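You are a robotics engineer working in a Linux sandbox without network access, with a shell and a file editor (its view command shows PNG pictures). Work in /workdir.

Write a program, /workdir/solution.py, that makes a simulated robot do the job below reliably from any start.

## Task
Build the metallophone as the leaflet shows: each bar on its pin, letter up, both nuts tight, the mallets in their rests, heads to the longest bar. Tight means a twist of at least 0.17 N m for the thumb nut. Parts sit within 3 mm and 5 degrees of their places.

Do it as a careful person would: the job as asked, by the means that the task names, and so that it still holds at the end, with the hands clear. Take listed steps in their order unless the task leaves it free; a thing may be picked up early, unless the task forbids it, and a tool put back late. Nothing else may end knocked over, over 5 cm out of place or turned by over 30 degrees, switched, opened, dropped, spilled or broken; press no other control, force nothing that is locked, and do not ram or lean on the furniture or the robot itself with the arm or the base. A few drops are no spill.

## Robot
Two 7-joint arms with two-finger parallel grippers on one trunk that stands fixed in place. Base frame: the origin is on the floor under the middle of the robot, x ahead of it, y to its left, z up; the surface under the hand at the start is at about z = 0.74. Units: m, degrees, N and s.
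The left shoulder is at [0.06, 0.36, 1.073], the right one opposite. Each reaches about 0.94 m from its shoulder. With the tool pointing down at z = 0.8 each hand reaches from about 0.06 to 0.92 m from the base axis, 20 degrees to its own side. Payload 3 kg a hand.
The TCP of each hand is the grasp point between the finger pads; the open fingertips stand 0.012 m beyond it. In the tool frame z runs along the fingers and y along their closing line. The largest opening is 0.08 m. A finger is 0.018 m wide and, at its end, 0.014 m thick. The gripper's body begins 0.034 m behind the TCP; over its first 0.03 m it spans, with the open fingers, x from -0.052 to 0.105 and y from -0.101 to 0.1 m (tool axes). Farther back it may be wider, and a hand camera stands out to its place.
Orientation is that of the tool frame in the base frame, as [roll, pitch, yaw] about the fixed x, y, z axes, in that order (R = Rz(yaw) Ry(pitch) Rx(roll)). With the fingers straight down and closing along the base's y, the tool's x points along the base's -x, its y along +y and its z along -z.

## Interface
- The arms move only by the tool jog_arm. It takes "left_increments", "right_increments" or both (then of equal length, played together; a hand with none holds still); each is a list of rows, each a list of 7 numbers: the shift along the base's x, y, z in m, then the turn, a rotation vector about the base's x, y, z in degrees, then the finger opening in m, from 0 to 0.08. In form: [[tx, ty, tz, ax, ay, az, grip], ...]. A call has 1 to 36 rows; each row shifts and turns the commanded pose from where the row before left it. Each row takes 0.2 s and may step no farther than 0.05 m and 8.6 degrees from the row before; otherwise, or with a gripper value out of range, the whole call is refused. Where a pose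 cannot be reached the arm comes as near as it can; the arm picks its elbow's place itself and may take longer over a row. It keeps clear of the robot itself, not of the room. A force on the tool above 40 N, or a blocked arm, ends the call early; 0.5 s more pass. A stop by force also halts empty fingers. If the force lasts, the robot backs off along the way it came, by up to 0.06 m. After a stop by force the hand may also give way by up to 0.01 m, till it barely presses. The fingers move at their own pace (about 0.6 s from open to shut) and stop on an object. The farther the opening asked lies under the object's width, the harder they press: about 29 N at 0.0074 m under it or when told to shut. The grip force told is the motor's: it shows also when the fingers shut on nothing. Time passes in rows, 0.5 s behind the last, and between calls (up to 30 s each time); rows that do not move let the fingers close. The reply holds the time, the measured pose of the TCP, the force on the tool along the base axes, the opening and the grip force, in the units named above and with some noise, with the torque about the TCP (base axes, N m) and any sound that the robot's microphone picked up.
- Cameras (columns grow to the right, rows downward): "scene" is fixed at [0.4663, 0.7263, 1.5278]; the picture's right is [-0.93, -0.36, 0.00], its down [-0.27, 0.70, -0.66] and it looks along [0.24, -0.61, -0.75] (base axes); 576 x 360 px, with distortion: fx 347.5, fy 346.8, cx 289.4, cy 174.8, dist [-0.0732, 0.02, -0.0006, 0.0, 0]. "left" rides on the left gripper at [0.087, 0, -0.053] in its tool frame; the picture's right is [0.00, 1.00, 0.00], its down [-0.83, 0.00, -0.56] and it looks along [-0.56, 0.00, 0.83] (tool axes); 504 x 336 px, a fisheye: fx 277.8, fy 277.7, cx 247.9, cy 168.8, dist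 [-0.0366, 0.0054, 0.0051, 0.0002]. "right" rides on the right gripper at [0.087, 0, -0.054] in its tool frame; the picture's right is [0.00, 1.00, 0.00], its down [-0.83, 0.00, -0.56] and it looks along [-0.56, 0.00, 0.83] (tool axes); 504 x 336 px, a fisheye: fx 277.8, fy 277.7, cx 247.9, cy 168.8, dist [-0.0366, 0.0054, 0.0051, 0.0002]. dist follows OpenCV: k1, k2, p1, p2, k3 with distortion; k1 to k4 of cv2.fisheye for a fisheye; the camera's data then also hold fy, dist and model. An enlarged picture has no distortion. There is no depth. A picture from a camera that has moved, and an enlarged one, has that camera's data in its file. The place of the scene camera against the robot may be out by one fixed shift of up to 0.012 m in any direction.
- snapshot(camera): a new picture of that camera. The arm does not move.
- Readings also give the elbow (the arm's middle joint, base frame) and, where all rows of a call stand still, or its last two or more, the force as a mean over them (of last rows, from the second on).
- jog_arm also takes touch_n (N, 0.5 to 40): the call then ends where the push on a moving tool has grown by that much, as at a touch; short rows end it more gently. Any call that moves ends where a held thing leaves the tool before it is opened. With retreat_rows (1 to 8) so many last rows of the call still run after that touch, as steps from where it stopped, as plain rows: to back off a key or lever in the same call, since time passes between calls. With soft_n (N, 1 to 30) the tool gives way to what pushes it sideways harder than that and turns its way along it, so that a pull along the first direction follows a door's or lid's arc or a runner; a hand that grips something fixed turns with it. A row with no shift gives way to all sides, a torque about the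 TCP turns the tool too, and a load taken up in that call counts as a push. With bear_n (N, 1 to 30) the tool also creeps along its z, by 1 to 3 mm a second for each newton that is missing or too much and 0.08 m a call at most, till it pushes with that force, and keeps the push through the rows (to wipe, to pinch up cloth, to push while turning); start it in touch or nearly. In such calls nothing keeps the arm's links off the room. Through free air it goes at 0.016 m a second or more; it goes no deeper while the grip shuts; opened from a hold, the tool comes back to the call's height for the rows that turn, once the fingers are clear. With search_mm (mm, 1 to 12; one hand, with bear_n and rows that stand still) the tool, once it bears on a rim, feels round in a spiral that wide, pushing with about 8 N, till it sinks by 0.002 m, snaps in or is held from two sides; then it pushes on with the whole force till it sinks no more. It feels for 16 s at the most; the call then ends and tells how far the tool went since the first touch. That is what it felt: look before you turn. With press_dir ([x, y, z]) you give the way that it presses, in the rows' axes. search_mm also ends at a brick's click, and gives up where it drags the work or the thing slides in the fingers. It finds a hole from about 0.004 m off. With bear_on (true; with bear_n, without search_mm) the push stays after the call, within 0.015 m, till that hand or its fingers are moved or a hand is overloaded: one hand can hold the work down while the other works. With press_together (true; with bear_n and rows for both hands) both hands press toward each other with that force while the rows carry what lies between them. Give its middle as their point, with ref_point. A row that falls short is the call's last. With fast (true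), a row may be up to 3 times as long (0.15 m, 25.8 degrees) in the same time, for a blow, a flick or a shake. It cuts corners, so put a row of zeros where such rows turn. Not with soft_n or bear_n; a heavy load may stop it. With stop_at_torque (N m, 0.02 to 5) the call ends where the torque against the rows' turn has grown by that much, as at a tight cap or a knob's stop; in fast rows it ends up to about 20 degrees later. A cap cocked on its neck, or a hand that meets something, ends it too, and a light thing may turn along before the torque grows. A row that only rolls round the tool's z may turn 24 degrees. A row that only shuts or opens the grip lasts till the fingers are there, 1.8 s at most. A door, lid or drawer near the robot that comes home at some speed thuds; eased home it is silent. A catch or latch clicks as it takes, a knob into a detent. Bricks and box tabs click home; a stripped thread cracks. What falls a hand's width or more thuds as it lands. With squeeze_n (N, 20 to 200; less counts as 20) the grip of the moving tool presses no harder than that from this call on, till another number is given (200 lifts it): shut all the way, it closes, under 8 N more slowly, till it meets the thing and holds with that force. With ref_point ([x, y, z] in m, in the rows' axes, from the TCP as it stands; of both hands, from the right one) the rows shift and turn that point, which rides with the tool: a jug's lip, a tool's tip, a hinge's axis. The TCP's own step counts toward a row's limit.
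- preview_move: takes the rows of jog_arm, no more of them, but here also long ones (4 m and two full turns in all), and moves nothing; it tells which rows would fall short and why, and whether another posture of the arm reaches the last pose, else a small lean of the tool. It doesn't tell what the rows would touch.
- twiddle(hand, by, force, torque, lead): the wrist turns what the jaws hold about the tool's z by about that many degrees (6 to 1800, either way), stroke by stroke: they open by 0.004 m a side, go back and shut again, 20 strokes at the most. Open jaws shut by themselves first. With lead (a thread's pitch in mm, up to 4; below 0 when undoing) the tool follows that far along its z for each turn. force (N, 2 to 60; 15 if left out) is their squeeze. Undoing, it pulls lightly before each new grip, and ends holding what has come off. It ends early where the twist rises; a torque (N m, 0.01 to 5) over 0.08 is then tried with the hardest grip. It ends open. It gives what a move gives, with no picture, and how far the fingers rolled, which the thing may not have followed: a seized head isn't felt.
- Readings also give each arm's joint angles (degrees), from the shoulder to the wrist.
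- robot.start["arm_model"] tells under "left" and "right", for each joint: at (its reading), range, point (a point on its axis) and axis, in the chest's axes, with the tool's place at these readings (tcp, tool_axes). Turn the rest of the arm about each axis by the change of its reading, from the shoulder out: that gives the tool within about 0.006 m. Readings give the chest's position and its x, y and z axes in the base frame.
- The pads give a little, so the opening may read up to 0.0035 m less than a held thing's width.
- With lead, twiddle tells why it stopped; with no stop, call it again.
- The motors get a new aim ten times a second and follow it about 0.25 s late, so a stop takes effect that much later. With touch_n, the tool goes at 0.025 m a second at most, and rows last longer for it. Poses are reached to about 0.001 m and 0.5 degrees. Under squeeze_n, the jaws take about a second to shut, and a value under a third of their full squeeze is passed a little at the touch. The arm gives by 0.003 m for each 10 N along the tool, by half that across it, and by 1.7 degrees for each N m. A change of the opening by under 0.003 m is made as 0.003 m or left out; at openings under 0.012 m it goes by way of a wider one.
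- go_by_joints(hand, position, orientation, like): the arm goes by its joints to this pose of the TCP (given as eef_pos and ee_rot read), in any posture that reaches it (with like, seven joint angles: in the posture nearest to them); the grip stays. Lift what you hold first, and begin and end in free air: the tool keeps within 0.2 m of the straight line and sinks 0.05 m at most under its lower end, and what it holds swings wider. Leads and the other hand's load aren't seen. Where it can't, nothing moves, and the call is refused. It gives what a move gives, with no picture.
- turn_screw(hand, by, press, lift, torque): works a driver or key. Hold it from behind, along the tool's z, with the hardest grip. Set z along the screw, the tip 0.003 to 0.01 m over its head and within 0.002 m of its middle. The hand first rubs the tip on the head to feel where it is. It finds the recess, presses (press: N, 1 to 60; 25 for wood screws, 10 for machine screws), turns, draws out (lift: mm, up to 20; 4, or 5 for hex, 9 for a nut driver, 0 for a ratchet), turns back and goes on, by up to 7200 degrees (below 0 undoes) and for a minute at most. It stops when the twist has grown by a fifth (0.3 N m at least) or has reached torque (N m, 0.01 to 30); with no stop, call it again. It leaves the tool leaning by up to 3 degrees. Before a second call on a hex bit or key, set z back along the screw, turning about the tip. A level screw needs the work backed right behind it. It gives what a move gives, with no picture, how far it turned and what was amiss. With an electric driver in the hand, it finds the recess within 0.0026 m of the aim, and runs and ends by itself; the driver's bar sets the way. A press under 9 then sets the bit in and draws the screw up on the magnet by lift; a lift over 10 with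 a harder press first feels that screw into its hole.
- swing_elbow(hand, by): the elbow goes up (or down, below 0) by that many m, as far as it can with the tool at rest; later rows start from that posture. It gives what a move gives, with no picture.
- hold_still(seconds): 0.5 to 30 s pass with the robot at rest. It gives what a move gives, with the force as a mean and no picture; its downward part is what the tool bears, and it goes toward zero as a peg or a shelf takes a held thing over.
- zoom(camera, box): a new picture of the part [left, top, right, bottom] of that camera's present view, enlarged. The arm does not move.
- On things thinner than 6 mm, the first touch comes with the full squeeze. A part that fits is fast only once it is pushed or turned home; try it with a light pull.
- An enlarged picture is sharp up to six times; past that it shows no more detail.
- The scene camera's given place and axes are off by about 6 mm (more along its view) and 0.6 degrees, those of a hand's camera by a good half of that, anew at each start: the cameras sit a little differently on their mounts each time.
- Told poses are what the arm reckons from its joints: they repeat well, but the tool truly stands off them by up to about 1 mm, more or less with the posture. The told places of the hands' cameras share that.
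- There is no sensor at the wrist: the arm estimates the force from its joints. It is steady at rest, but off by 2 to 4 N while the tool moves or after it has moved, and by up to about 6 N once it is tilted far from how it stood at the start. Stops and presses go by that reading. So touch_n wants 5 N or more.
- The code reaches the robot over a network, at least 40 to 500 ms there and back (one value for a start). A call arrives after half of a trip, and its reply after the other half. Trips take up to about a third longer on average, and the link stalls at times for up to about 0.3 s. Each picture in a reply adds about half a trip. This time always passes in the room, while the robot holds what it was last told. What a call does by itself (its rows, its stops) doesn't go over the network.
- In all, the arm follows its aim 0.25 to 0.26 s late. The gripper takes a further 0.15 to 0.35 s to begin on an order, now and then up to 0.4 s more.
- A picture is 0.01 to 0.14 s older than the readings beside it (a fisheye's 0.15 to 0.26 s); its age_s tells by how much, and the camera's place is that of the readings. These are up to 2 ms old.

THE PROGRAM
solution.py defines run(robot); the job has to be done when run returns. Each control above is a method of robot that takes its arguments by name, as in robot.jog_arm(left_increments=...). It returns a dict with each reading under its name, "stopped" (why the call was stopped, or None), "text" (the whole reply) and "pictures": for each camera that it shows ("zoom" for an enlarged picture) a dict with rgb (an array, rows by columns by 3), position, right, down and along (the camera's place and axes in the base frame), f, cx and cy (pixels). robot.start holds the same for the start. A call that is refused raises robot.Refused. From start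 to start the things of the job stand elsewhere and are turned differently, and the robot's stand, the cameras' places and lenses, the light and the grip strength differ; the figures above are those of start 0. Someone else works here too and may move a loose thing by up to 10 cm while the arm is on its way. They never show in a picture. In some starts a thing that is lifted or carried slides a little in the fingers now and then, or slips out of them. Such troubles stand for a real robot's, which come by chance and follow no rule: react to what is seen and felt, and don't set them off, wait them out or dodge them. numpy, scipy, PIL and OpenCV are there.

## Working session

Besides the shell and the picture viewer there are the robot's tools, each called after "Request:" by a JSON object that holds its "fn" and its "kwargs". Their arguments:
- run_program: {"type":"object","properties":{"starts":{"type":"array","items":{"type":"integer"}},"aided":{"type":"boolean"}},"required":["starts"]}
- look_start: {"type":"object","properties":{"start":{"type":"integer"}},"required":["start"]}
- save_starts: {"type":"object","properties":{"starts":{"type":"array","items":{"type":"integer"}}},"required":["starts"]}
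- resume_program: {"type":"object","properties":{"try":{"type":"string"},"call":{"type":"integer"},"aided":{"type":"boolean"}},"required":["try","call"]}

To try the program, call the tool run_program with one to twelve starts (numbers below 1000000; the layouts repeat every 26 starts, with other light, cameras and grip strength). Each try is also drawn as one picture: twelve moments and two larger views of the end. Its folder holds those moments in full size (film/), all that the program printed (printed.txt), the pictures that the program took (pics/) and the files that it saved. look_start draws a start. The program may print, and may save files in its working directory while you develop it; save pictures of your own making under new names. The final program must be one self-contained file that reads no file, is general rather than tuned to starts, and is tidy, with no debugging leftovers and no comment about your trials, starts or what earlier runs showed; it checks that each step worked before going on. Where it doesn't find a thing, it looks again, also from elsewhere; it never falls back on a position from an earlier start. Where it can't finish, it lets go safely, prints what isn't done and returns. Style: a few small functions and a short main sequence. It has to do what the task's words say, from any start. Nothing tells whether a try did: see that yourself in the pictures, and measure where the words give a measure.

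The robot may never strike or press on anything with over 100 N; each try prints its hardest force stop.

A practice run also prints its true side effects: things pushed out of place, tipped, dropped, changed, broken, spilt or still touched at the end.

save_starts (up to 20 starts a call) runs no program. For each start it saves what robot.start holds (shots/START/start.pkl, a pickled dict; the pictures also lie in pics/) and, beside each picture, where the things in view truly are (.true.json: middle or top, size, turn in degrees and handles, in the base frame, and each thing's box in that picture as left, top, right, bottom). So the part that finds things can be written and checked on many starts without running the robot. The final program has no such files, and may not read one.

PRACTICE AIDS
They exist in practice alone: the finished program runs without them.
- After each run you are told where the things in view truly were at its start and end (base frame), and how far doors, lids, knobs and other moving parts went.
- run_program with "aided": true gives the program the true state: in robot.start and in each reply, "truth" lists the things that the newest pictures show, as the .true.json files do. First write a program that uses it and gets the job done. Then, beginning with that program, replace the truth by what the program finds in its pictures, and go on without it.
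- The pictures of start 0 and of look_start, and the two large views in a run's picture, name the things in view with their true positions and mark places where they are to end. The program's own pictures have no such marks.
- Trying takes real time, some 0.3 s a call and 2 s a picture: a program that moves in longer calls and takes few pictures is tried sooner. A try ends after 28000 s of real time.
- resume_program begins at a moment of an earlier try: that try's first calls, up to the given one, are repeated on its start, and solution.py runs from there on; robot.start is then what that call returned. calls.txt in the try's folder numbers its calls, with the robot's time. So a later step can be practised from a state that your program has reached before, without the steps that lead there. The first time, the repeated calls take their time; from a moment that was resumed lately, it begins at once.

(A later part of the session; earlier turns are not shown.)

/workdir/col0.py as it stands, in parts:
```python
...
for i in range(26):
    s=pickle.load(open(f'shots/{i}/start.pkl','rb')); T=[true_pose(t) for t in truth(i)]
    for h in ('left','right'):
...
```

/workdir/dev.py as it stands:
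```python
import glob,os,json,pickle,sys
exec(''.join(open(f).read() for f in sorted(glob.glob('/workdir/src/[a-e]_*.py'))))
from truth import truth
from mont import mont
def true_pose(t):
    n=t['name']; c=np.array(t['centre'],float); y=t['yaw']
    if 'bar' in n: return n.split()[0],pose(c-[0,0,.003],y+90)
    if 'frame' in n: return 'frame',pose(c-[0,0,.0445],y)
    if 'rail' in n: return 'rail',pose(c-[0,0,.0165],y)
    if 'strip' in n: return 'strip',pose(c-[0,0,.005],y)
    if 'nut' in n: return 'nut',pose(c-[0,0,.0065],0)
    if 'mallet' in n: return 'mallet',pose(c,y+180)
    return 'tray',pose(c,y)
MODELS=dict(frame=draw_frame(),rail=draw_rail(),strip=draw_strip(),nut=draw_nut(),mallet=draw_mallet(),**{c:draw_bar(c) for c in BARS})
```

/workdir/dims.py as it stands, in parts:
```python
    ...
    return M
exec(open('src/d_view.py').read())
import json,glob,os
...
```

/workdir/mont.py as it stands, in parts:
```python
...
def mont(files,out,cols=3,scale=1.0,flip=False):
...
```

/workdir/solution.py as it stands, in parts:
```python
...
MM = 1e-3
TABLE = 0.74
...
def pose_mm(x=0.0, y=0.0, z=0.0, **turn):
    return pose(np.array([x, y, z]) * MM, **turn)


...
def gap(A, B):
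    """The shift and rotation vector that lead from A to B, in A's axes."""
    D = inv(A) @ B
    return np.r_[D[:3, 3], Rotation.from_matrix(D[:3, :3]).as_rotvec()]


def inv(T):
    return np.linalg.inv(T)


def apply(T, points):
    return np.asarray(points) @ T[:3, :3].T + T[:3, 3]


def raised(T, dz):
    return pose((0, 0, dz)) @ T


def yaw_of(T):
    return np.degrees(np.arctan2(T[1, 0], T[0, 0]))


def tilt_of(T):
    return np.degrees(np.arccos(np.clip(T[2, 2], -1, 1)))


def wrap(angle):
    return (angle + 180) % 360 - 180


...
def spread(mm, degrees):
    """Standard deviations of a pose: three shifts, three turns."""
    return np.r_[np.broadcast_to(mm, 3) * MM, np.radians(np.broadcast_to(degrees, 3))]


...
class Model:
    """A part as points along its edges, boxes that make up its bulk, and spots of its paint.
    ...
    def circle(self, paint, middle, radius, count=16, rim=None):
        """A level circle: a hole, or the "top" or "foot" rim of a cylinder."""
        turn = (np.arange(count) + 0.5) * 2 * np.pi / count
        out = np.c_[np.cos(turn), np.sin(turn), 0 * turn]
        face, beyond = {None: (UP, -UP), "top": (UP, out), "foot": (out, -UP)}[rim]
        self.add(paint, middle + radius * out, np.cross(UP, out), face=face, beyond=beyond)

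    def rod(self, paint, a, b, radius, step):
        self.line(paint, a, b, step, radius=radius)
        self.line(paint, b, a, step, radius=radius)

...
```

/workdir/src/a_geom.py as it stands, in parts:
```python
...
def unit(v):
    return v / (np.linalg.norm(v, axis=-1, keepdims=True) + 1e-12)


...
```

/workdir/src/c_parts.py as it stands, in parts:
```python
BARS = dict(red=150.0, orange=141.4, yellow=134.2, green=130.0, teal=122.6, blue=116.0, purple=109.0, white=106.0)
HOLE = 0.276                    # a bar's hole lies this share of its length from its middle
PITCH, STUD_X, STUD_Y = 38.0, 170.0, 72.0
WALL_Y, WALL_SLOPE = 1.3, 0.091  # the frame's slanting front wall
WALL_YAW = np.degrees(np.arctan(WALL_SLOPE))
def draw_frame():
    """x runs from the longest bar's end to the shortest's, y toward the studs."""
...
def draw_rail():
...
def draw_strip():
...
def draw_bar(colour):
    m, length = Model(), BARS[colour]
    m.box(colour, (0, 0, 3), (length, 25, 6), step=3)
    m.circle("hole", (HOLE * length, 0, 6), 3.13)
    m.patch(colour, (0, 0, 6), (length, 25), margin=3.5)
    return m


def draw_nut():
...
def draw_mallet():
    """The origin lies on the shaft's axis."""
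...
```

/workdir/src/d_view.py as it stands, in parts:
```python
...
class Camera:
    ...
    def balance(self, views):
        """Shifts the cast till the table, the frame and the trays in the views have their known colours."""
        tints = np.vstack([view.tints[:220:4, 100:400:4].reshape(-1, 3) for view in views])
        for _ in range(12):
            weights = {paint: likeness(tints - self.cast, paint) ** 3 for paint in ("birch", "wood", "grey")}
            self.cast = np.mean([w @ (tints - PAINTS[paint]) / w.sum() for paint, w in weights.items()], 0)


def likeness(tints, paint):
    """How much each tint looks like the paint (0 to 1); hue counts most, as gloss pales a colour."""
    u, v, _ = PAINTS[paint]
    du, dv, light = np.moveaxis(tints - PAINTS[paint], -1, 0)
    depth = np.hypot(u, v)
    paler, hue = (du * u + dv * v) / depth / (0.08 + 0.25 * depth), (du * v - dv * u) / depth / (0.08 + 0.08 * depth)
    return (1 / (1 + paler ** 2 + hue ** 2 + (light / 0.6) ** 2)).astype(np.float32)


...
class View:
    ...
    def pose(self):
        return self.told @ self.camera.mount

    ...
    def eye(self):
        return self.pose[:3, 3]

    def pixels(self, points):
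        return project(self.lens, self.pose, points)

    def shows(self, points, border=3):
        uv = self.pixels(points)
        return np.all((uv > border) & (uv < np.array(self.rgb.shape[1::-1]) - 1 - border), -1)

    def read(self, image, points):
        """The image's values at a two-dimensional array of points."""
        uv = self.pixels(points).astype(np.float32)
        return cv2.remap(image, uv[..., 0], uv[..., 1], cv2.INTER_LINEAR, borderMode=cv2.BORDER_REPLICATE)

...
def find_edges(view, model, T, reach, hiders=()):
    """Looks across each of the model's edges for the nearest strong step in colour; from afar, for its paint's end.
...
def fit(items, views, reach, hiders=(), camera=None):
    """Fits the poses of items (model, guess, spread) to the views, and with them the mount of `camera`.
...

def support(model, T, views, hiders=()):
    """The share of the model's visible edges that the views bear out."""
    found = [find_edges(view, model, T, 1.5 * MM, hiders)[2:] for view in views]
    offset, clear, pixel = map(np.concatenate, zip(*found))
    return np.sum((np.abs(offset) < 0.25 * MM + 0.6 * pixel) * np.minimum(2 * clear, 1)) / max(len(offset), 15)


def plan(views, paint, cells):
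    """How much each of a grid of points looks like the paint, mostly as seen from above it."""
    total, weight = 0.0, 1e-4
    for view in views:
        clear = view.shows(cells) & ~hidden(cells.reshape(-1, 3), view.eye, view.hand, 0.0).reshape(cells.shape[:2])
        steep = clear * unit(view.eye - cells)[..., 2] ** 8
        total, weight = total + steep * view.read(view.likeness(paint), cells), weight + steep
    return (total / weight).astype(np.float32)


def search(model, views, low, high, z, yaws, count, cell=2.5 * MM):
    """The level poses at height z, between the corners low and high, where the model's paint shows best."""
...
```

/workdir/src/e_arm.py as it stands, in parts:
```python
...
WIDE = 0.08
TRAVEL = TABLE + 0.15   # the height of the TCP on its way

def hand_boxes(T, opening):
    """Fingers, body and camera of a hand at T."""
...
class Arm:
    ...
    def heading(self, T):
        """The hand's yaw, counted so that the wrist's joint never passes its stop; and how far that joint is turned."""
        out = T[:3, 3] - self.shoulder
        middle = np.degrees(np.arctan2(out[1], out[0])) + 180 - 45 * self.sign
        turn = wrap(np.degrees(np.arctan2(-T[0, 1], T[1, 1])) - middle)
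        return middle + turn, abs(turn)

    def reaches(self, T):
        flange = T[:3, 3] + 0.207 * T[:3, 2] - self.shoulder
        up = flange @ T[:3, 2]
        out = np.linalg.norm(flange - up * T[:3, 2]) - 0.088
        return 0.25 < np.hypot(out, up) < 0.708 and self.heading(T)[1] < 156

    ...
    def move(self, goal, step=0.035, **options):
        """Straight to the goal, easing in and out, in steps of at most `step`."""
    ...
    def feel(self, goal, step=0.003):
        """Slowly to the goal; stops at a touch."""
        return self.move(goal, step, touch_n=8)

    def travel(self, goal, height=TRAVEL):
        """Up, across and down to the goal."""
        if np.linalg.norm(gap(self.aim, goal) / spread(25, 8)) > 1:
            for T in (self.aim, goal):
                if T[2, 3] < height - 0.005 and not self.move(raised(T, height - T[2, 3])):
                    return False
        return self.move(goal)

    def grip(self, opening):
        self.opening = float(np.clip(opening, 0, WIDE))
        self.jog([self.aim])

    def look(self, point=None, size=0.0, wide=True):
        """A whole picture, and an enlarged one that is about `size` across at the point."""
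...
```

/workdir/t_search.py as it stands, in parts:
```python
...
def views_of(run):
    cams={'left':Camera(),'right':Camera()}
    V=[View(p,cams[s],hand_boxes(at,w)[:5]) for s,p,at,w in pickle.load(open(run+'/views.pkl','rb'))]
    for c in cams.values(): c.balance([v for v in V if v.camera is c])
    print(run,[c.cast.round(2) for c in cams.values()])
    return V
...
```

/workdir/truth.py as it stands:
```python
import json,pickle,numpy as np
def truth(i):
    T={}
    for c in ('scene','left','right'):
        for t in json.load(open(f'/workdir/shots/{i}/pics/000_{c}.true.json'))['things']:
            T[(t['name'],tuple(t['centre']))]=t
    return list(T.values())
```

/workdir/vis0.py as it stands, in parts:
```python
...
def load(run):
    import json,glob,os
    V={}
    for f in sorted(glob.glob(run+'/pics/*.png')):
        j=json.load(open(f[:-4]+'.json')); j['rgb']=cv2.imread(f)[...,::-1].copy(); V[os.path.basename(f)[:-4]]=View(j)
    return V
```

```bash
cd /workdir && cat > t_plan.py <<'E'
from t_search import *
ims=[]
for run in ('runs/012_start17','runs/012_start5','runs/012_start16'):
    V=views_of(run); c=.0025
    g=np.dstack([*np.mgrid[0:200,0:480]*c,np.zeros((200,480))])+(.52,-.5,.764)
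    p=plan(V,'walnut',g); rgb=0;w=0
    for v in V:
        s=(v.shows(g)*unit(v.eye-g)[...,2]**8)[...,None]+1e-6; rgb=rgb+s*v.read(v.rgb,g); w=w+s
    ims+=[np.clip(rgb/w*1.3,0,255).astype(np.uint8)[...,::-1].copy(),cv2.cvtColor((p*255).astype(np.uint8),cv2.COLOR_GRAY2BGR)]
mont(ims,'tmp/a.png',2,1.7)
E
python3 t_plan.py
```

```text
runs/012_start17 [array([-0.02,  0.04, -0.01]), array([-0.06,  0.12,  0.19])]
runs/012_start5 [array([-0.01, -0.06, -0.14]), array([-0.03, -0.03,  0.12])]
runs/012_start16 [array([ 0.03, -0.01,  0.13]), array([-0.03,  0.05,  0.16])]
```

View /workdir/tmp/a.png

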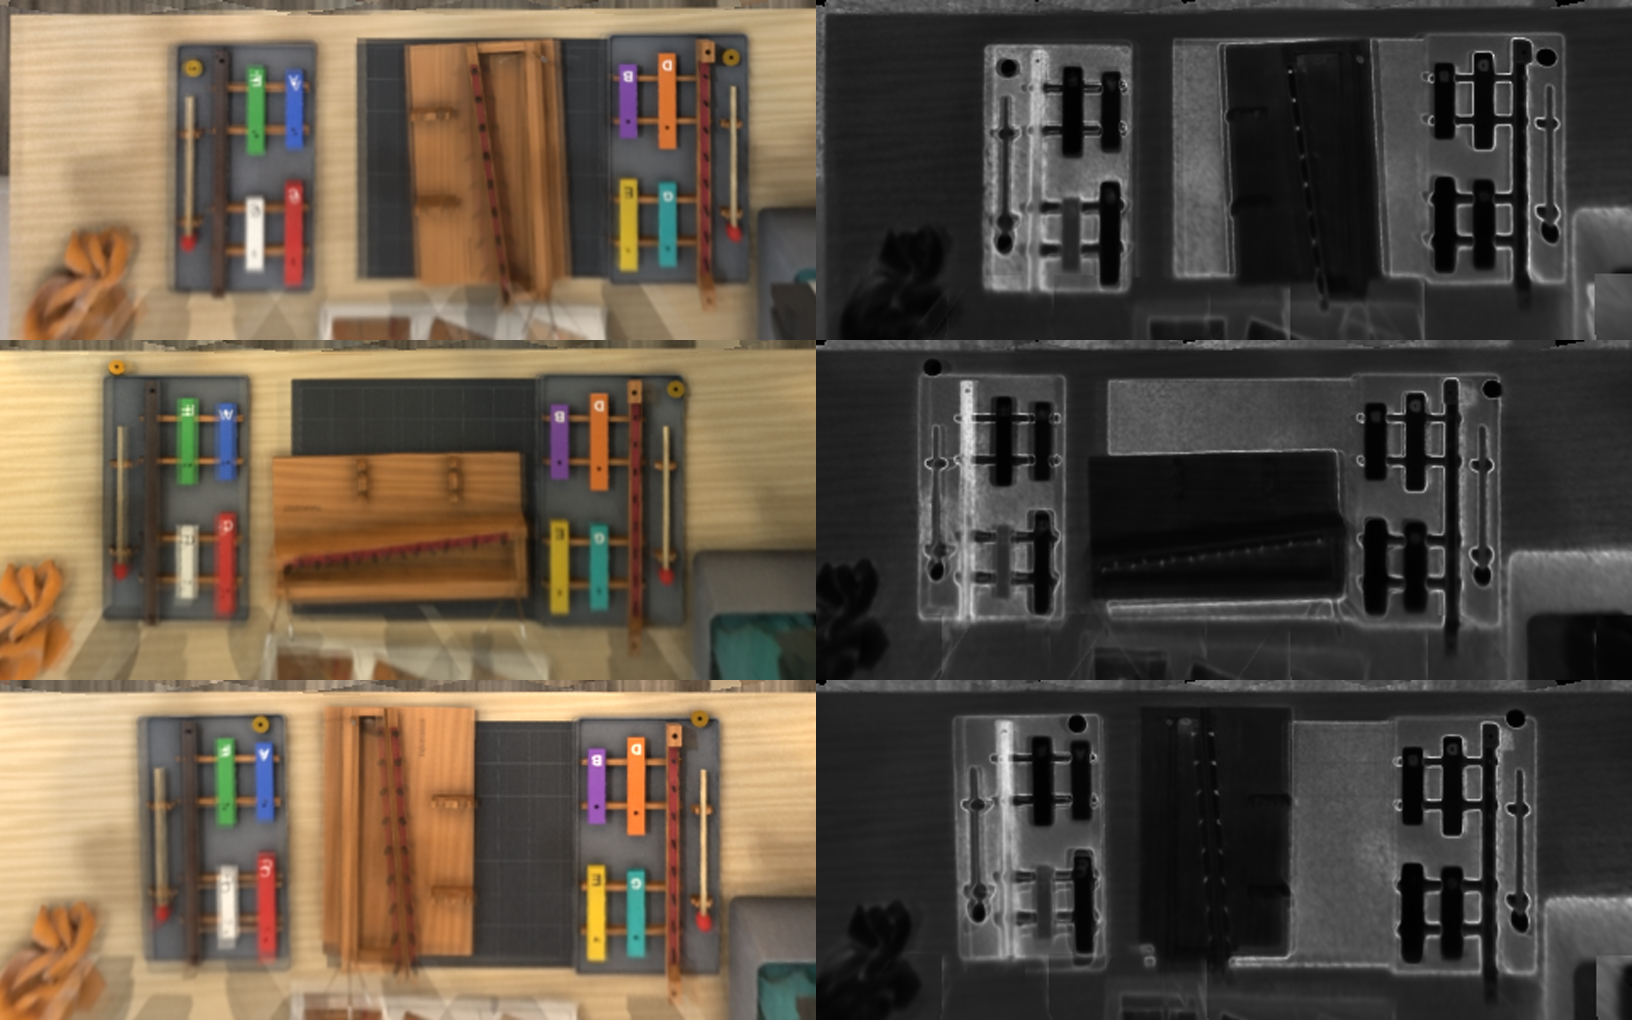

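```bash
cd /workdir && python3 - <<'E'
s=open('src/d_view.py').read()
s=s.replace('''    paler, hue = (du * u + dv * v) / depth / (0.08 + 0.25 * depth), (du * v - dv * u) / depth / (0.08 + 0.08 * depth)
''','''    paler = (du * u + dv * v) / depth / max(0.085, 0.35 * depth)
    hue = (du * v - dv * u) / depth / max(0.085, 0.17 * depth)
''')
a=s.index('def support('); b=s.index('def plan(')
s=s[:a]+'''def support(model, T, views, hiders=()):
    """The share of the model's visible edges that the views bear out; its ends count as much as its sides."""
    found = [find_edges(view, model, T, 1.5 * MM, hiders)[1:] for view in views]
    out, offset, clear, pixel = map(np.concatenate, zip(*found))
    borne = (np.abs(offset) < 0.25 * MM + 0.6 * pixel) * np.minimum(2 * clear, 1)
    ends = np.abs(out @ T[:3, 0]) > np.abs(out @ T[:3, 1])
    overall = borne.sum() / max(len(borne), 15)
    return (overall + min((borne[group].sum() + 3 * overall) / (group.sum() + 3) for group in (ends, ~ends))) / 2


'''+s[b:]
open('src/d_view.py','w').write(s)
s=open('src/c_parts.py').read()
s+='''

def draw_stud():
    m = Model()
    m.rod("steel", (0, 0, 1), (0, 0, 9.5), 3.05, 1.0)
    m.circle("steel", (0, 0, 12), 2.0, 16, "top")
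    return m


class Part:
    """A part: how it is held, where it belongs on the frame, and where it was last seen.

    Lengths are in mm. The fingertips go down to `tips` at one of the places `holds` along it. It is
    lined up `hover` over its seat and let go `drop` over it. `rest` is a place on the frame that both
    hands reach, `sights` are places along it that want a close look, `turns` leave it looking the same.
    """

    def __init__(self, name, model, width, tips, holds, seat=None, rest=None, hover=0, drop=0, sights=(), turns=(0,)):
        self.name, self.model, self.width, self.tips, self.holds = name, model, width * MM, tips, holds
        self.seat, self.rest, self.hover, self.drop, self.sights, self.turns = seat, rest, hover * MM, drop * MM, sights, turns
        self.kind, self.pose, self.seated = name.split()[-1], None, False


def list_parts():
    """In the leaflet's order."""
    on_rests, ends = pose_mm(0, -80, 32), (-STUD_X, STUD_X)
    parts = [Part("pin rail", draw_rail(), 18, 1.5, (0, -38, 38, -76, 76), pose_mm(0, STUD_Y, 34), on_rests, 60, 1, turns=(0, 180))]
    for i, (colour, length) in enumerate(BARS.items()):
        seat = pose_mm((i - 3.5) * PITCH, STUD_Y - HOLE * length, 48, yaw=90)
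        parts.append(Part(colour + " bar", draw_bar(colour), 25, 0.3, (0, -12, 12, -25, 25), seat, pose_mm(125, -78, 10, yaw=90), 20, 6.7))
    parts.append(Part("keeper strip", draw_strip(), 18, 0.7, (0, -30, 30, -60, 60), pose_mm(0, STUD_Y, 67), on_rests, 27, 1, ends, (0, 180)))
    for x in ends:
        parts.append(Part("thumb nut", draw_nut(), 24.5, 3, (0,), pose_mm(x, STUD_Y, 77), pose_mm(120, -65, 10), 22, 9, turns=range(0, 360, 30)))
    for y in (-65, -95):
        seat = pose_mm(0, y, 28, yaw=180)
        parts.append(Part("mallet", draw_mallet(), 8, -6, (-10, -25, 10, 30, 55), seat, seat, 14, 0.7, (104,)))
    return parts
'''
open('src/c_parts.py','w').write(s)
s=open('src/e_arm.py').read()
s=s.replace('TRAVEL = TABLE + 0.15 ','TRAVEL = TABLE + 0.13 ')
open('src/e_arm.py','w').write(s)
E
cat > src/f_find.py <<'E'


# ---------------------------------------------------------------- finding things

LOOSE = spread(8, (3, 3, 5))                    # how far a lying part may be from its guess
LEVEL = spread((5, 5, 0.3), (0.03, 0.03, 2))    # the frame stands flat on the table
HELD = spread((4, 1, 2), (1, 3, 1))
SURE = 0.55                                     # the support that a true fit has at the least


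class Mishap(Exception):
    """A step went wrong in a way that another attempt may mend."""


class Unfinished(Exception):
    """A step can't be done."""


class Bench:
    """The arms, the frame and the parts."""

    def __init__(self, robot):
        self.arms = [Arm(robot, "left"), Arm(robot, "right")]
        self.frame, self.parts = Part("frame", draw_frame(), 14, 22, (0, -19, 19)), list_parts()

    def use(self, arm):
        """Sends the other arm out of this one's way."""
        for other in self.arms:
            if other is not arm:
                other.park()
        return arm

    def solids(self, but=None):
        things = [p for p in [self.frame] + self.parts if p is not but and p.pose is not None]
        return [box for p in things for box in p.model.solids(p.pose)]

    def note(self, part, T):
        """Takes down a part's pose; what sits on the frame goes with it."""
        if part is self.frame and part.pose is not None:
            for other in self.parts:
                if other.seated:
                    other.pose = T @ inv(part.pose) @ other.pose
        part.pose = T


def measure(bench, part, views, reach, guess=None, slack=None):
    """Fits the part to the views; tells whether they show it there."""
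    hiders = bench.solids(but=part)
    slack = slack if slack is not None else LEVEL if part is bench.frame else LOOSE
    T = fit([(part.model, part.pose if guess is None else guess, slack)], views, reach, hiders)[0]
    sure = support(part.model, T, views, hiders)
    dbg_fit(part, views, T, part.pose if guess is None else guess, sure, hiders)  #dev
    if sure > SURE:
        bench.note(part, T)
    return sure > SURE


def lettering(bar, T, view):
    """How far the colours where the bar's letter belongs stand out from those of its plain middle."""
    end = -BARS[bar.name.split()[0]] / 2
    letter, plain = (view.read(view.rgb, apply(T, np.dstack([*np.mgrid[x - 5:x + 5, -6:7], np.full((10, 13), 6)]) * MM))
                     for x in (end + 15, end + 42))
    return np.linalg.norm(letter - np.median(plain, (0, 1)), axis=2).mean() / np.linalg.norm(np.median(plain, (0, 1)))


def recognise(bench, part, views, low=(0.52, -0.65), high=(1.0, 0.78), lift=0.0):
    """Searches the views for the part, lying at about the table's height plus `lift`."""
    yaws = np.arange(0, 360 if part.kind == "mallet" else 180, {"nut": 180, "bar": 4}.get(part.kind, 1.5))
    z = TABLE + lift + {"frame": 0, "nut": 5, "mallet": 16}.get(part.kind, 11) * MM
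    slack = LEVEL * (2, 2, 10, 1, 1, 2) if part is bench.frame else spread((10, 10, 5), (2, 2, 5))
    twins = [p.pose for p in bench.parts if p.name == part.name and p is not part and p.pose is not None]
    best = (SURE + 0.1, None, None)
    for score, guess in search(part.model, views, low, high, z, yaws, 3 if part.kind == "bar" else 6):
        view = max(views, key=lambda v: v.shows(guess[:3, 3], 30) + unit(v.eye - guess[:3, 3])[2])
        for turn in (0, 180) if part is bench.frame else (0,):
            T = fit([(part.model, guess @ pose(yaw=turn), slack)], [view], 9)[0]
            merit = support(part.model, T, [view]) + min(score, 0.4)
            if merit > best[0] and score > 0.08 and all(np.linalg.norm((T - twin)[:3, 3]) > 0.018 for twin in twins):
                best = (merit, T, view)
    merit, T, view = best
    if T is not None and part.kind == "bar":
        T = max((T, T @ pose(yaw=180)), key=lambda way: lettering(part, way, view))
    log("recognise", part.name, round(merit, 2), T, *([round(lettering(part, w, view), 2) for w in (T, T @ pose(yaw=180))] if T is not None and part.kind == "bar" else []))  #dev
    if T is not None:
        bench.note(part, T)
    return T is not None


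def overview(bench, x=0.63):
    """Pictures of the whole table from above."""
    views = []
    for arm, ys in zip(bench.arms, ((0.48, 0.26, 0.05), (-0.36, -0.14))):
        bench.use(arm).grip(WIDE)
        for y in ys:
            arm.travel(pose((x, y, TABLE + 0.29), 180))
            views += arm.look()
    return views


def calibrate(bench, arm):
    """Learns how the hand's camera sits, from close looks at the nearest bars from four sides."""
    bars = [p for p in bench.parts if p.kind == "bar" and p.pose is not None]
    bars = sorted(bars, key=lambda p: np.linalg.norm(p.pose[:3, 3] - arm.shoulder))[:4]
    if not bars:
        return False
    middle, views = pose(bars[0].pose[:3, 3]), []
    straight = arm.heading(middle)[0] - wrap(arm.heading(middle)[0] - 180 + 45 * arm.sign)
    for turn, lean in ((-120, 0), (-40, -22), (60, 0), (130, -22)):
        bench.use(arm).travel(middle @ pose(yaw=straight + turn, pitch=lean) @ pose_mm(z=110))
        views += arm.look(middle[:3, 3], 0.15)
    for reach in (9, 2):
        poses = fit([(p.model, p.pose, spread(8, (0.2, 0.2, 3))) for p in bars], views, reach, camera=arm.camera)
        for bar, T in zip(bars, poses):
            bar.pose = T
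    log("calibrate", arm.side, (gap(np.eye(4), arm.camera.mount) / spread(1, 1)).round(2), [round(support(bars[0].model, bars[0].pose, [v]), 2) for v in views], *[p.pose for p in bars])  #dev
    return all(support(bars[0].model, bars[0].pose, [view]) > SURE for view in views[::2])


def survey(bench):
    """Calibrates both cameras and finds everything."""
    todo = list(bench.arms)
    for _ in range(3):
        views = overview(bench)
        for arm in bench.arms:
            arm.camera.balance([view for view in views if view.camera is arm.camera])
        for bar in bench.parts[1:9]:
            recognise(bench, bar, views)
        todo = [arm for arm in todo if not calibrate(bench, arm)]
        if not todo:
            break
    else:
        raise Unfinished("the cameras could not be calibrated")
    for part in [bench.frame] + bench.parts:
        recognise(bench, part, views)
    for a, b in (bench.parts[10:12], bench.parts[12:14]):
        if a.pose is not None and b.pose is not None and a.pose[1, 3] < b.pose[1, 3]:
            a.pose, b.pose = b.pose, a.pose


def look_at(bench, arm, point, height=0.1, size=0.12):
    """Takes pictures of a point from the nearest place that shows it well."""
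    places = [pose((*point[:2], max(point[2] + height, TRAVEL)), yaw) @ pose_mm(back)
              for yaw in range(0, 360, 15) for back in (0, 40, 80, 130)]
    options = [(np.linalg.norm((T[:3, 3] - point)[:2]) * 3000 + abs(a.heading(T)[0] - a.heading(a.aim)[0]) + 300 * (a is not arm), i, a)
               for i, T in enumerate(places) for a in bench.arms if a.reaches(T)]
    if not options:
        return []
    _, i, arm = min(options, key=lambda option: option[0])
    bench.use(arm).opening = WIDE
    arm.travel(places[i])
    return arm.look(point, size)


def locate(bench, arm, part):
    """Looks for a part that isn't where it was: round that place first, then all over the table."""
    if part.pose is not None:
        middle = part.pose[:3, 3]
        views = look_at(bench, arm, np.r_[middle[:2], TABLE], 0.24, 0.3)
        for lift in (0.0, 0.04):
            if views and recognise(bench, part, views[:1], middle[:2] - 0.14, middle[:2] + 0.14, lift):
                return
    for x in (0.63, 0.72):
        views = overview(bench, x)
        if any(recognise(bench, part, views, lift=lift) for lift in (0.0, 0.04)):
            return
    raise Unfinished(f"the {part.name} is nowhere to be seen")
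E
cat > src/g_job.py <<'E'


# ---------------------------------------------------------------- handling things

PLAY = 0.009    # how much wider than a part the fingers come down


def keep_out(bench):
    """The table, and the room behind and beside the trays' far ends, where other things stand."""
    ys = [p.pose[1, 3] for p in bench.parts + [bench.frame] if p.pose is not None]
    bench.span = min(ys + list(getattr(bench, "span", ys))), max(ys + list(getattr(bench, "span", ys)))
    return [(pose((0.8, 0, TABLE - 0.5)), np.array([1, 1, 0.5])),
            (pose((1.3, bench.span[0] - 0.535, TABLE)), np.array([0.49, 0.5, 0.15])),
            (pose((1.3, bench.span[1] + 0.535, TABLE)), np.array([0.49, 0.5, 0.15]))]


def crowding(T, opening, boxes):
    """How many points of a hand at T lie inside the boxes."""
    points = np.vstack([apply(box, np.stack(np.meshgrid(*[np.linspace(-h, h, 2 + int(h / 0.004)) for h in half[:2]], [-half[2], 0]), -1).reshape(-1, 3))
                        for box, half in hand_boxes(T, opening)])
    return sum(np.all(np.abs(apply(inv(box), points)) < half, 1).sum() for box, half in boxes
               if np.linalg.norm(box[:3, 3] - T[:3, 3]) < np.linalg.norm(half) + 0.15)


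def grasps(part):
    """Ways to hold the part, as (cost, the hand's pose in the part's axes)."""
    for rank, x in enumerate(part.holds):
        for turn in part.turns if part.kind == "nut" else (0, 180):
            for lean in (0,) if part.kind == "nut" else (0, 12, 22, 30, -12, -22):
                z = part.tips + 12 * np.cos(np.radians(lean)) + 7 * abs(np.sin(np.radians(lean)))
                wall = pose_mm(0, WALL_Y, yaw=WALL_YAW) if part.kind == "frame" else np.eye(4)
                cost = 14 * rank + abs(lean) * (1 if lean > 0 else 1.5) + 60 * (part.kind == "bar" and turn != 0)
                yield cost, wall @ pose_mm(x, 0, z, yaw=turn, pitch=-lean)


def settled(T):
    """The pose made level, unless it truly leans."""
    return pose(T[:3, 3], yaw_of(T)) if tilt_of(T) < 4 else T


def choose(bench, part, goals, failed=()):
    """The best (arm, grasp, goal) among goals (cost, pose), or None if no hand reaches."""
    here, options = settled(part.pose), []
    for arm in bench.arms:
        for cost, grasp in grasps(part):
            start = here @ grasp
            if arm.reaches(start) and arm.reaches(raised(start, 0.06)):
                cost += 100 * sum(np.linalg.norm(gap(start, T) / spread(8, 20)) < 1 for T in failed)
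                for extra, goal in goals:
                    if arm.reaches(goal @ grasp):
                        turn = abs(arm.heading(start)[0] - arm.heading(goal @ grasp)[0])
                        wrist = max(arm.heading(T)[1] for T in (start, goal @ grasp))
                        options.append((cost + extra + turn / 20 + wrist / 50, arm, grasp, goal))
    boxes, best = bench.solids(but=part) + keep_out(bench), (np.inf, None)
    for cost, arm, grasp, goal in sorted(options, key=lambda option: option[0]):
        if cost >= best[0]:
            break
        hits = crowding(here @ grasp, part.width + PLAY, boxes) + crowding(raised(goal @ grasp, part.drop), part.width, boxes)
        best = min(best, (cost + 150 * np.log1p(hits), (arm, grasp, goal)), key=lambda option: option[0])
    log("choose", part.name, round(best[0]), *([best[1][0].side, best[1][1], best[1][2]] if best[1] else []))  #dev
    return best[1]


def focus(part, T, hand):
    """Where to look closely: at the part, between the fingers and the camera."""
    return T[:3, 3] if part.kind == "nut" else apply(hand, (0.03, 0, hand[:3, 2] @ (T - hand)[:3, 3]))


def pick(bench, arm, part, grasp):
    """Looks at the part while coming down, grips it and lifts it a little; gives its pose in the hand."""
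    bench.use(arm)
    planned = part.pose
    views = [v for x in part.sights for v in look_at(bench, arm, apply(part.pose, (x * MM, 0, 0)), size=0.08)]
    bench.use(arm)
    for height, opening, reach in ((0.07, WIDE, 6), (0.022, part.width + 0.03, 2)):
        arm.opening = opening
        arm.travel(raised(settled(part.pose) @ grasp, height)) if reach > 2 else arm.move(raised(settled(part.pose) @ grasp, height))
        latest = arm.look(focus(part, part.pose, settled(part.pose) @ grasp), 0.12)
        views += latest
        if not measure(bench, part, views, reach) or support(part.model, part.pose, latest, bench.solids(but=part)) < SURE:
            raise Mishap("it isn't where it was")
    goal = settled(part.pose) @ grasp
    arm.grip(part.width + PLAY)
    if not arm.feel(goal, 0.005) and arm.at[2, 3] > goal[2, 3] + 0.002:
        raise Mishap("the fingers met something")
    arm.grip(0)
    held = inv(arm.at) @ part.pose
    log("gripped", arm.width, held, (gap(goal, arm.at) / spread(1, 1)).round(1), arm.force)  #dev
    if abs(arm.width - part.width) > 0.004:
        raise Mishap("the fingers missed it")
    return held


def check_hold(bench, arm, part, held, size=0.12):
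    """Looks at the held part; gives its pose in the hand and the pictures."""
    if abs(arm.width - part.width) > 0.004:
        raise Mishap("it slipped out")
    views = arm.look(focus(part, arm.at @ held, arm.at), size)
    if not any(measure(bench, part, views, reach, arm.at @ held, HELD * max(1, reach / 4)) for reach in (2, 6, 14)):
        raise Mishap("it moved in the fingers")
    log("held", inv(arm.at) @ part.pose)  #dev
    return inv(arm.at) @ part.pose, views


def anchor(bench, part, views):
    """The frame's pose as far as this part goes: bars go by the pin rail, and nuts by their stud."""
    if not any(measure(bench, bench.frame, views, reach) for reach in (2, 6)):
        raise Mishap("the frame isn't where it was")
    frame, rail = bench.frame.pose, bench.parts[0]
    if part.kind == "bar" and measure(bench, rail, views, 1.4, slack=spread((1, 1, 0.1), (0.03, 0.03, 0.1))):
        return rail.pose @ inv(rail.seat)
    if part.kind == "nut":
        stud = fit([(draw_stud(), frame @ part.seat, spread((0.7, 0.7, 0.05), 0.01))], views, 1.4, part.model.solids(part.pose))[0]
        log("stud", gap(frame @ part.seat, stud)[:3] * 1000)  #dev
        return stud @ inv(part.seat)
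    return frame


def miss(part, T, goal):
    """How far off, sideways, the part's holes would come down."""
    xs = {"rail": (-STUD_X, STUD_X), "strip": (-STUD_X, STUD_X), "mallet": (-50, 85), "nut": (0,)}.get(part.kind, (0, 35))
    points = np.outer(xs, (MM, 0, 0))
    return np.linalg.norm((apply(T, points) - apply(goal, points))[:, :2], axis=1).max()


def put(bench, arm, part, held, place):
    """Carries the held part over its place on the frame, lines it up by eye and lowers it."""
    seating = np.allclose(place[:3, 3], part.seat[:3, 3])
    hover, drop = (part.hover, part.drop) if seating else (0.015, 0.0005)
    arm.move(raised(arm.aim, 0.02), 0.01)
    arm.travel(raised(bench.frame.pose @ place @ inv(held), hover + 0.012))
    for attempt in range(6):
        held, views = check_hold(bench, arm, part, held)
        goal = (anchor(bench, part, views) if seating else bench.frame.pose) @ place
        off = miss(part, part.pose, goal)
        log("align", round(off * 1000, 2), (gap(goal, part.pose) / spread(1, 1)).round(2))  #dev
        if attempt and off < (0.5 + 0.1 * attempt) * MM or not seating:
            break
        if attempt:
            arm.move(raised(arm.aim, 0.006) @ pose(yaw=1.5))
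        arm.move(raised(goal @ inv(held), hover))
    goal = raised(goal @ inv(held), drop)
    down = pose(goal[:3, 3] - arm.at[:3, 3]) @ arm.aim
    down[:3, 3] = goal[:3, 3]
    arm.feel(down)
    log("lowered", (gap(goal, arm.at) / spread(1, 1)).round(2), arm.force)  #dev
    held, _ = check_hold(bench, arm, part, held)
    return held


def let_go(arm, part):
    arm.grip(part.width + 0.006)
    arm.move(raised(arm.aim, 0.03), 0.01)


def inspect(bench, arm, part):
    """Looks where a part has come to lie."""
    arm.opening = WIDE
    arm.move(raised(arm.aim, 0.03))
    views = arm.look(focus(part, part.pose, raised(arm.at, -0.06)), 0.14)
    if part.kind == "mallet":
        views += look_at(bench, arm, apply(part.pose, (0.104, 0, 0)))
    if not any(measure(bench, part, views, reach) for reach in (2, 9)):
        raise Mishap("it isn't where it was put")
    if part is not bench.frame:
        measure(bench, bench.frame, views, 2)


def offset(bench, part):
    """How far the part is from its seat: sideways and up in mm, and in degrees."""
    T = min((part.pose @ pose(yaw=turn) for turn in part.turns), key=lambda T: np.linalg.norm(gap(bench.frame.pose @ part.seat, T)[3:]))
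    off = gap(bench.frame.pose @ part.seat, T) / spread(1, 1)
    log("offset", part.name, off.round(2))  #dev
    return T, np.hypot(*off[:2]), abs(off[2]), np.linalg.norm(off[4:] if part.kind == "mallet" else off[3:5] if part.kind == "nut" else off[3:])


def bring_frame_near(bench):
    """Sets the frame between the trays, studs to the back, where both hands reach it."""
    frame = bench.frame
    ys = np.array([p.pose[1, 3] for p in bench.parts if p.kind == "bar" and p.pose is not None])
    middle = (ys[ys > frame.pose[1, 3]].min() + ys[ys < frame.pose[1, 3]].max()) / 2
    goal = pose((0.68, middle, TABLE), -90)
    arm, grasp, _ = choose(bench, frame, [(0, goal)])
    held = pick(bench, arm, frame, grasp)
    arm.move(raised(arm.aim, 0.032), 0.01)
    arm.move(raised(goal @ inv(held), 0.032), 0.02)
    arm.move(goal @ inv(held), 0.004)
    frame.pose = goal
    let_go(arm, frame)
    inspect(bench, arm, frame)


def install(bench, part):
    for _ in range(4):
        frame = bench.frame.pose
        goals = [(cost, frame @ place @ pose(yaw=turn)) for cost, place in ((0, part.seat), (120, part.rest)) for turn in part.turns]
        arm, grasp, goal = choose(bench, part, goals)
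        held = pick(bench, arm, part, grasp)
        held = put(bench, arm, part, held, inv(frame) @ goal)
        if part.kind == "nut": raise Unfinished("nut")  #dev
        let_go(arm, part)
        part.pose = goal
        inspect(bench, arm, part)
        T, aside, up, angle = offset(bench, part)
        if aside < 2.5 and up < 1.5 and angle < 4:
            part.pose, part.seated = T, True
            return
    raise Unfinished(f"the {part.name} isn't in place")


def run(robot):
    bench = Bench(robot)
    dbg_start(robot, bench)  #dev
    try:
        survey(bench)
        bring_frame_near(bench)
        for part in bench.parts:
            install(bench, part)
    except (Unfinished, Mishap) as reason:
        print("Not done:", reason)
    dbg_end(bench)  #dev
E
cat > src/z_dev.py <<'E'


_D = dict(t=0, n=0, k=0)
def _fmt(a):
    if isinstance(a, np.ndarray) and a.shape == (4, 4):
        e = Rotation.from_matrix(a[:3, :3]).as_euler("xyz", degrees=True)
        return "[%.1f %.1f %.1f|%.1f %.1f %.2f]" % (*(a[:3, 3] * 1000), *e)
    if isinstance(a, np.ndarray): return "(" + " ".join("%g" % round(float(v), 2) for v in a.ravel()) + ")"
    if isinstance(a, list): return "[" + " ".join(map(_fmt, a)) + "]"
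    return str(a)
def log(*a):
    with open("log.txt", "a") as f: f.write("%d t%.0f " % (_D["n"], _D["t"]) + " ".join(map(_fmt, a)) + "\n")
def dbg_fit(part, views, T, guess, sure, hiders):
    _D["k"] += 1
    log("  fit#%d" % _D["k"], part.name, round(sure, 2), T, "d", (gap(guess, T) / spread(1, 1)).round(2))
    ims = []
    for v in views[-2:]:
        im = np.ascontiguousarray(v.lens["rgb"][..., ::-1]).copy()
        pl, out, off, cl, px = find_edges(v, part.model, T, 0.0015, hiders)
        for p, o, c, x in zip(v.pixels(pl), off, cl, px):
            cv2.circle(im, tuple(int(q) for q in np.round(p * 16)), 12, (0, 255, 0) if abs(o) < 2.5e-4 + .6 * x and c > .3 else (255, 0, 255), -1, cv2.LINE_AA, 4)
        ims.append(cv2.copyMakeBorder(im, 0, max(0, 504 - im.shape[0]), 0, max(0, 504 - im.shape[1]), 0)[:504, :504])
    cv2.imwrite("fit%03d.jpg" % _D["k"], np.hstack(ims))
class _Spy:
    def __init__(s, r): s.r = r; s.start = r.start; s.Refused = r.Refused
    def __getattr__(s, name):
        def call(**k):
            out = getattr(s.r, name)(**k); _D["n"] += 1; _D["t"] = out.get("time_s", _D["t"])
            if out.get("stopped"): log("STOP", name, out["stopped"][:230])
            t = out.get("text", "")
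            for line in t.split("\n"):
                if any(w in line.lower() for w in ("sound", "heard", "thud", "click", "crack", "short", "reach")) and not out.get("stopped"): log("TEXT", line[:200])
            if name == "twiddle": log("TWIDDLE", k, " / ".join(l for l in t.split("\n") if not l.startswith(("chest", "left_", "right_", "time_s")))[:500])
            return out
        return call
def dbg_start(robot, bench):
    for a in bench.arms: a.robot = _Spy(robot)
def dbg_end(bench):
    import pickle
    pickle.dump(dict(cams=[(a.camera.mount, a.camera.cast, a.aim, a.opening) for a in bench.arms], parts=[(p.pose, p.seated) for p in [bench.frame] + bench.parts], n=_D["n"]), open("state.pkl", "wb"))
E
python3 - <<'E'
s=open('/workdir/src/e_arm.py').read()
s=s.replace('''    def grip(self, opening):''','''    def park(self):
        if not np.allclose(self.aim, self.home):
            self.travel(self.home)

    def grip(self, opening):''')
open('/workdir/src/e_arm.py','w').write(s)
E
cat > mk.sh <<'E'
cd /workdir; cat src/[a-z]_*.py > solution.py; python3 -m pyflakes solution.py 2>/dev/null; python3 -c "import ast;ast.parse(open('solution.py').read())"
E
sh mk.sh; sed -i 's#\[a-e\]_#[a-z]_#' dev.py; cat > t_choose.py <<'E'
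from dev import *
import types,time
def log(*a): print(*map(_fmt,a))
import dev; dev.log=log
from dev import _fmt
for i in map(int,sys.argv[1:]):
    s=pickle.load(open(f'shots/{i}/start.pkl','rb')); b=Bench(types.SimpleNamespace(start=s))
    T=sorted([true_pose(t) for t in truth(i)],key=lambda t:-t[1][1,3])
    for p in [b.frame]+b.parts:
        k=p.name.split()[0] if p.kind=='bar' else p.kind
        j=[n for n,_ in T].index(k); p.pose=T.pop(j)[1]
    ys = np.array([p.pose[1, 3] for p in b.parts if p.kind == "bar"]); f=b.frame
    middle = (ys[ys > f.pose[1, 3]].min() + ys[ys < f.pose[1, 3]].max()) / 2
    goal = pose((0.68, middle, TABLE), -90); t0=time.time(); choose(b,f,[(0,goal)]); f.pose=goal
    for p in b.parts:
        for k in range(2):
            goals=[(c,goal@pl@pose(yaw=t)) for c,pl in((0,p.seat),(120,p.rest)) for t in p.turns]
            r=choose(b,p,goals); p.pose=r[2]
            if np.allclose(r[2][:3,3],(goal@p.seat)[:3,3]): break
    print(time.time()-t0)
E
python3 t_choose.py 19 17
```

```text
choose frame 1 left [0.0 1.3 34.0|0.0 0.0 -174.80] [680.0 76.5 740.0|0.0 0.0 -90.00]
choose pin rail 5 left [0.0 0.0 13.5|0.0 0.0 180.00] [752.0 76.5 774.0|0.0 0.0 -90.00]
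choose red bar 74 right [-25.0 0.0 14.2|0.0 -30.0 0.00] [710.6 209.5 788.0|0.0 0.0 0.00]
choose orange bar 3 left [0.0 0.0 12.3|0.0 0.0 0.00] [713.0 171.5 788.0|0.0 0.0 0.00]
choose yellow bar 15 left [0.0 0.0 13.5|0.0 -12.0 0.00] [715.0 133.5 788.0|0.0 0.0 0.00]
choose green bar 15 right [0.0 0.0 13.5|0.0 -12.0 0.00] [716.1 95.5 788.0|0.0 0.0 0.00]
choose teal bar 15 left [0.0 0.0 13.5|0.0 -12.0 0.00] [718.2 57.5 788.0|0.0 0.0 0.00]
choose blue bar 2 right [0.0 0.0 12.3|0.0 0.0 0.00] [720.0 19.5 788.0|0.0 0.0 0.00]
choose purple bar 3 left [0.0 0.0 12.3|0.0 0.0 0.00] [721.9 -18.5 788.0|0.0 0.0 0.00]
choose white bar 15 right [0.0 0.0 13.5|0.0 -12.0 0.00] [722.7 -56.5 788.0|0.0 0.0 0.00]
choose keeper strip 37 right [-30.0 0.0 13.9|0.0 12.0 180.00] [752.0 76.5 807.0|0.0 0.0 90.00]
choose thumb nut 0 left [0.0 0.0 15.0|0.0 0.0 150.00] [752.0 246.5 817.0|0.0 0.0 0.00]
choose thumb nut 0 right [0.0 0.0 15.0|0.0 0.0 -120.00] [752.0 -93.5 817.0|0.0 0.0 0.00]
choose mallet 7 left [-10.0 0.0 6.0|0.0 0.0 0.00] [615.0 76.5 768.0|0.0 0.0 90.00]
choose mallet 5 right [-10.0 0.0 6.0|0.0 0.0 180.00] [585.0 76.5 768.0|0.0 0.0 90.00]
0.25133275985717773
choose frame 6 left [0.0 1.3 34.0|0.0 0.0 -174.80] [680.0 180.5 740.0|0.0 0.0 -90.00]
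choose pin rail 5 left [0.0 0.0 13.5|0.0 0.0 180.00] [752.0 180.5 774.0|0.0 0.0 -90.00]
choose red bar 152 right [0.0 0.0 14.2|0.0 -30.0 0.00] [602.0 55.5 750.0|0.0 0.0 0.00]
choose red bar 3 left [0.0 0.0 12.3|0.0 0.0 0.00] [710.6 313.5 788.0|0.0 0.0 0.00]
choose orange bar 3 left [0.0 0.0 12.3|0.0 0.0 0.00] [713.0 275.5 788.0|0.0 0.0 0.00]
choose yellow bar 15 left [0.0 0.0 13.5|0.0 -12.0 0.00] [715.0 237.5 788.0|0.0 0.0 0.00]
choose green bar 2 left [0.0 0.0 12.3|0.0 0.0 0.00] [716.1 199.5 788.0|0.0 0.0 0.00]
choose teal bar 15 left [0.0 0.0 13.5|0.0 -12.0 0.00] [718.2 161.5 788.0|0.0 0.0 0.00]
choose blue bar 2 left [0.0 0.0 12.3|0.0 0.0 0.00] [720.0 123.5 788.0|0.0 0.0 0.00]
choose purple bar 3 left [0.0 0.0 12.3|0.0 0.0 0.00] [721.9 85.5 788.0|0.0 0.0 0.00]
choose white bar 24 right [0.0 0.0 14.0|0.0 -22.0 0.00] [722.7 47.5 788.0|0.0 0.0 0.00]
choose keeper strip 78 left [-60.0 0.0 14.6|0.0 -30.0 0.00] [752.0 180.5 807.0|0.0 0.0 90.00]
choose thumb nut 0 left [0.0 0.0 15.0|0.0 0.0 150.00] [752.0 350.5 817.0|0.0 0.0 0.00]
choose thumb nut 0 right [0.0 0.0 15.0|0.0 0.0 -120.00] [752.0 10.5 817.0|0.0 0.0 0.00]
choose mallet 8 left [-10.0 0.0 6.0|0.0 0.0 0.00] [615.0 180.5 768.0|0.0 0.0 90.00]
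choose mallet 6 right [-10.0 0.0 6.0|0.0 0.0 180.00] [585.0 180.5 768.0|0.0 0.0 90.00]
0.2773716449737549
```

```bash
cd /workdir && sed -i 's/(120, part.rest)/(45, part.rest)/' src/g_job.py && sh mk.sh
```

```text
(no output)
```

Request:
{"fn": "run_program", "kwargs": {"starts": [19]}}

```text
start 19: the program ran to its end; ended at 186 s after 107 calls; force stops 0; side effects: none; picture: runs/013_start19/film.png
truly, at the start (base frame, m): metallophone frame middle [0.736, 0.079, 0.784], turned -84.0 degrees; pin rail middle [0.765, 0.438, 0.77], turned 0.0 degrees; keeper strip middle [0.754, -0.287, 0.759], turned 1.0 degrees; red tone bar middle [0.845, -0.174, 0.757], turned -89.0 degrees; orange tone bar middle [0.673, 0.385, 0.757], turned -90.0 degrees; yellow tone bar middle [0.858, 0.327, 0.757], turned -90.0 degrees; green tone bar middle [0.66, -0.235, 0.757], turned -89.0 degrees; teal tone bar middle [0.858, 0.385, 0.757], turned -90.0 degrees; blue tone bar middle [0.659, -0.177, 0.757], turned -89.0 degrees; purple tone bar middle [0.673, 0.327, 0.757], turned -90.0 degrees; white tone bar middle [0.845, -0.232, 0.757], turned -89.0 degrees; mallet middle [0.765, 0.483, 0.758], turned 180.0 degrees; mallet middle [0.754, -0.332, 0.758], turned -179.0 degrees; thumb nut middle [0.608, 0.481, 0.751], turned 180.0 degrees; thumb nut middle [0.597, -0.332, 0.751], turned -179.0 degrees; pin rail tray middle [0.765, 0.403, 0.749], turned -90.0 degrees
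truly, at the end (base frame, m): metallophone frame middle [0.681, 0.075, 0.784], turned -90.0 degrees; pin rail middle [0.754, 0.076, 0.833], turned -90.0 degrees; keeper strip middle [0.754, -0.287, 0.759], turned 1.0 degrees; red tone bar middle [0.845, -0.174, 0.757], turned -89.0 degrees; orange tone bar middle [0.673, 0.385, 0.757], turned -90.0 degrees; yellow tone bar middle [0.858, 0.327, 0.757], turned -90.0 degrees; green tone bar middle [0.66, -0.235, 0.757], turned -89.0 degrees; teal tone bar middle [0.858, 0.385, 0.757], turned -90.0 degrees; blue tone bar middle [0.659, -0.177, 0.757], turned -89.0 degrees; purple tone bar middle [0.673, 0.327, 0.757], turned -90.0 degrees; white tone bar middle [0.845, -0.232, 0.757], turned -89.0 degrees; mallet middle [0.765, 0.483, 0.758], turned 180.0 degrees; mallet middle [0.754, -0.332, 0.758], turned -179.0 degrees; thumb nut middle [0.608, 0.481, 0.751], turned 180.0 degrees; thumb nut middle [0.597, -0.332, 0.751], turned -179.0 degrees; metallophone leaflet middle [1.098, 0.078, 0.873], turned -85.0 degrees
Not done: it isn't where it was put
```

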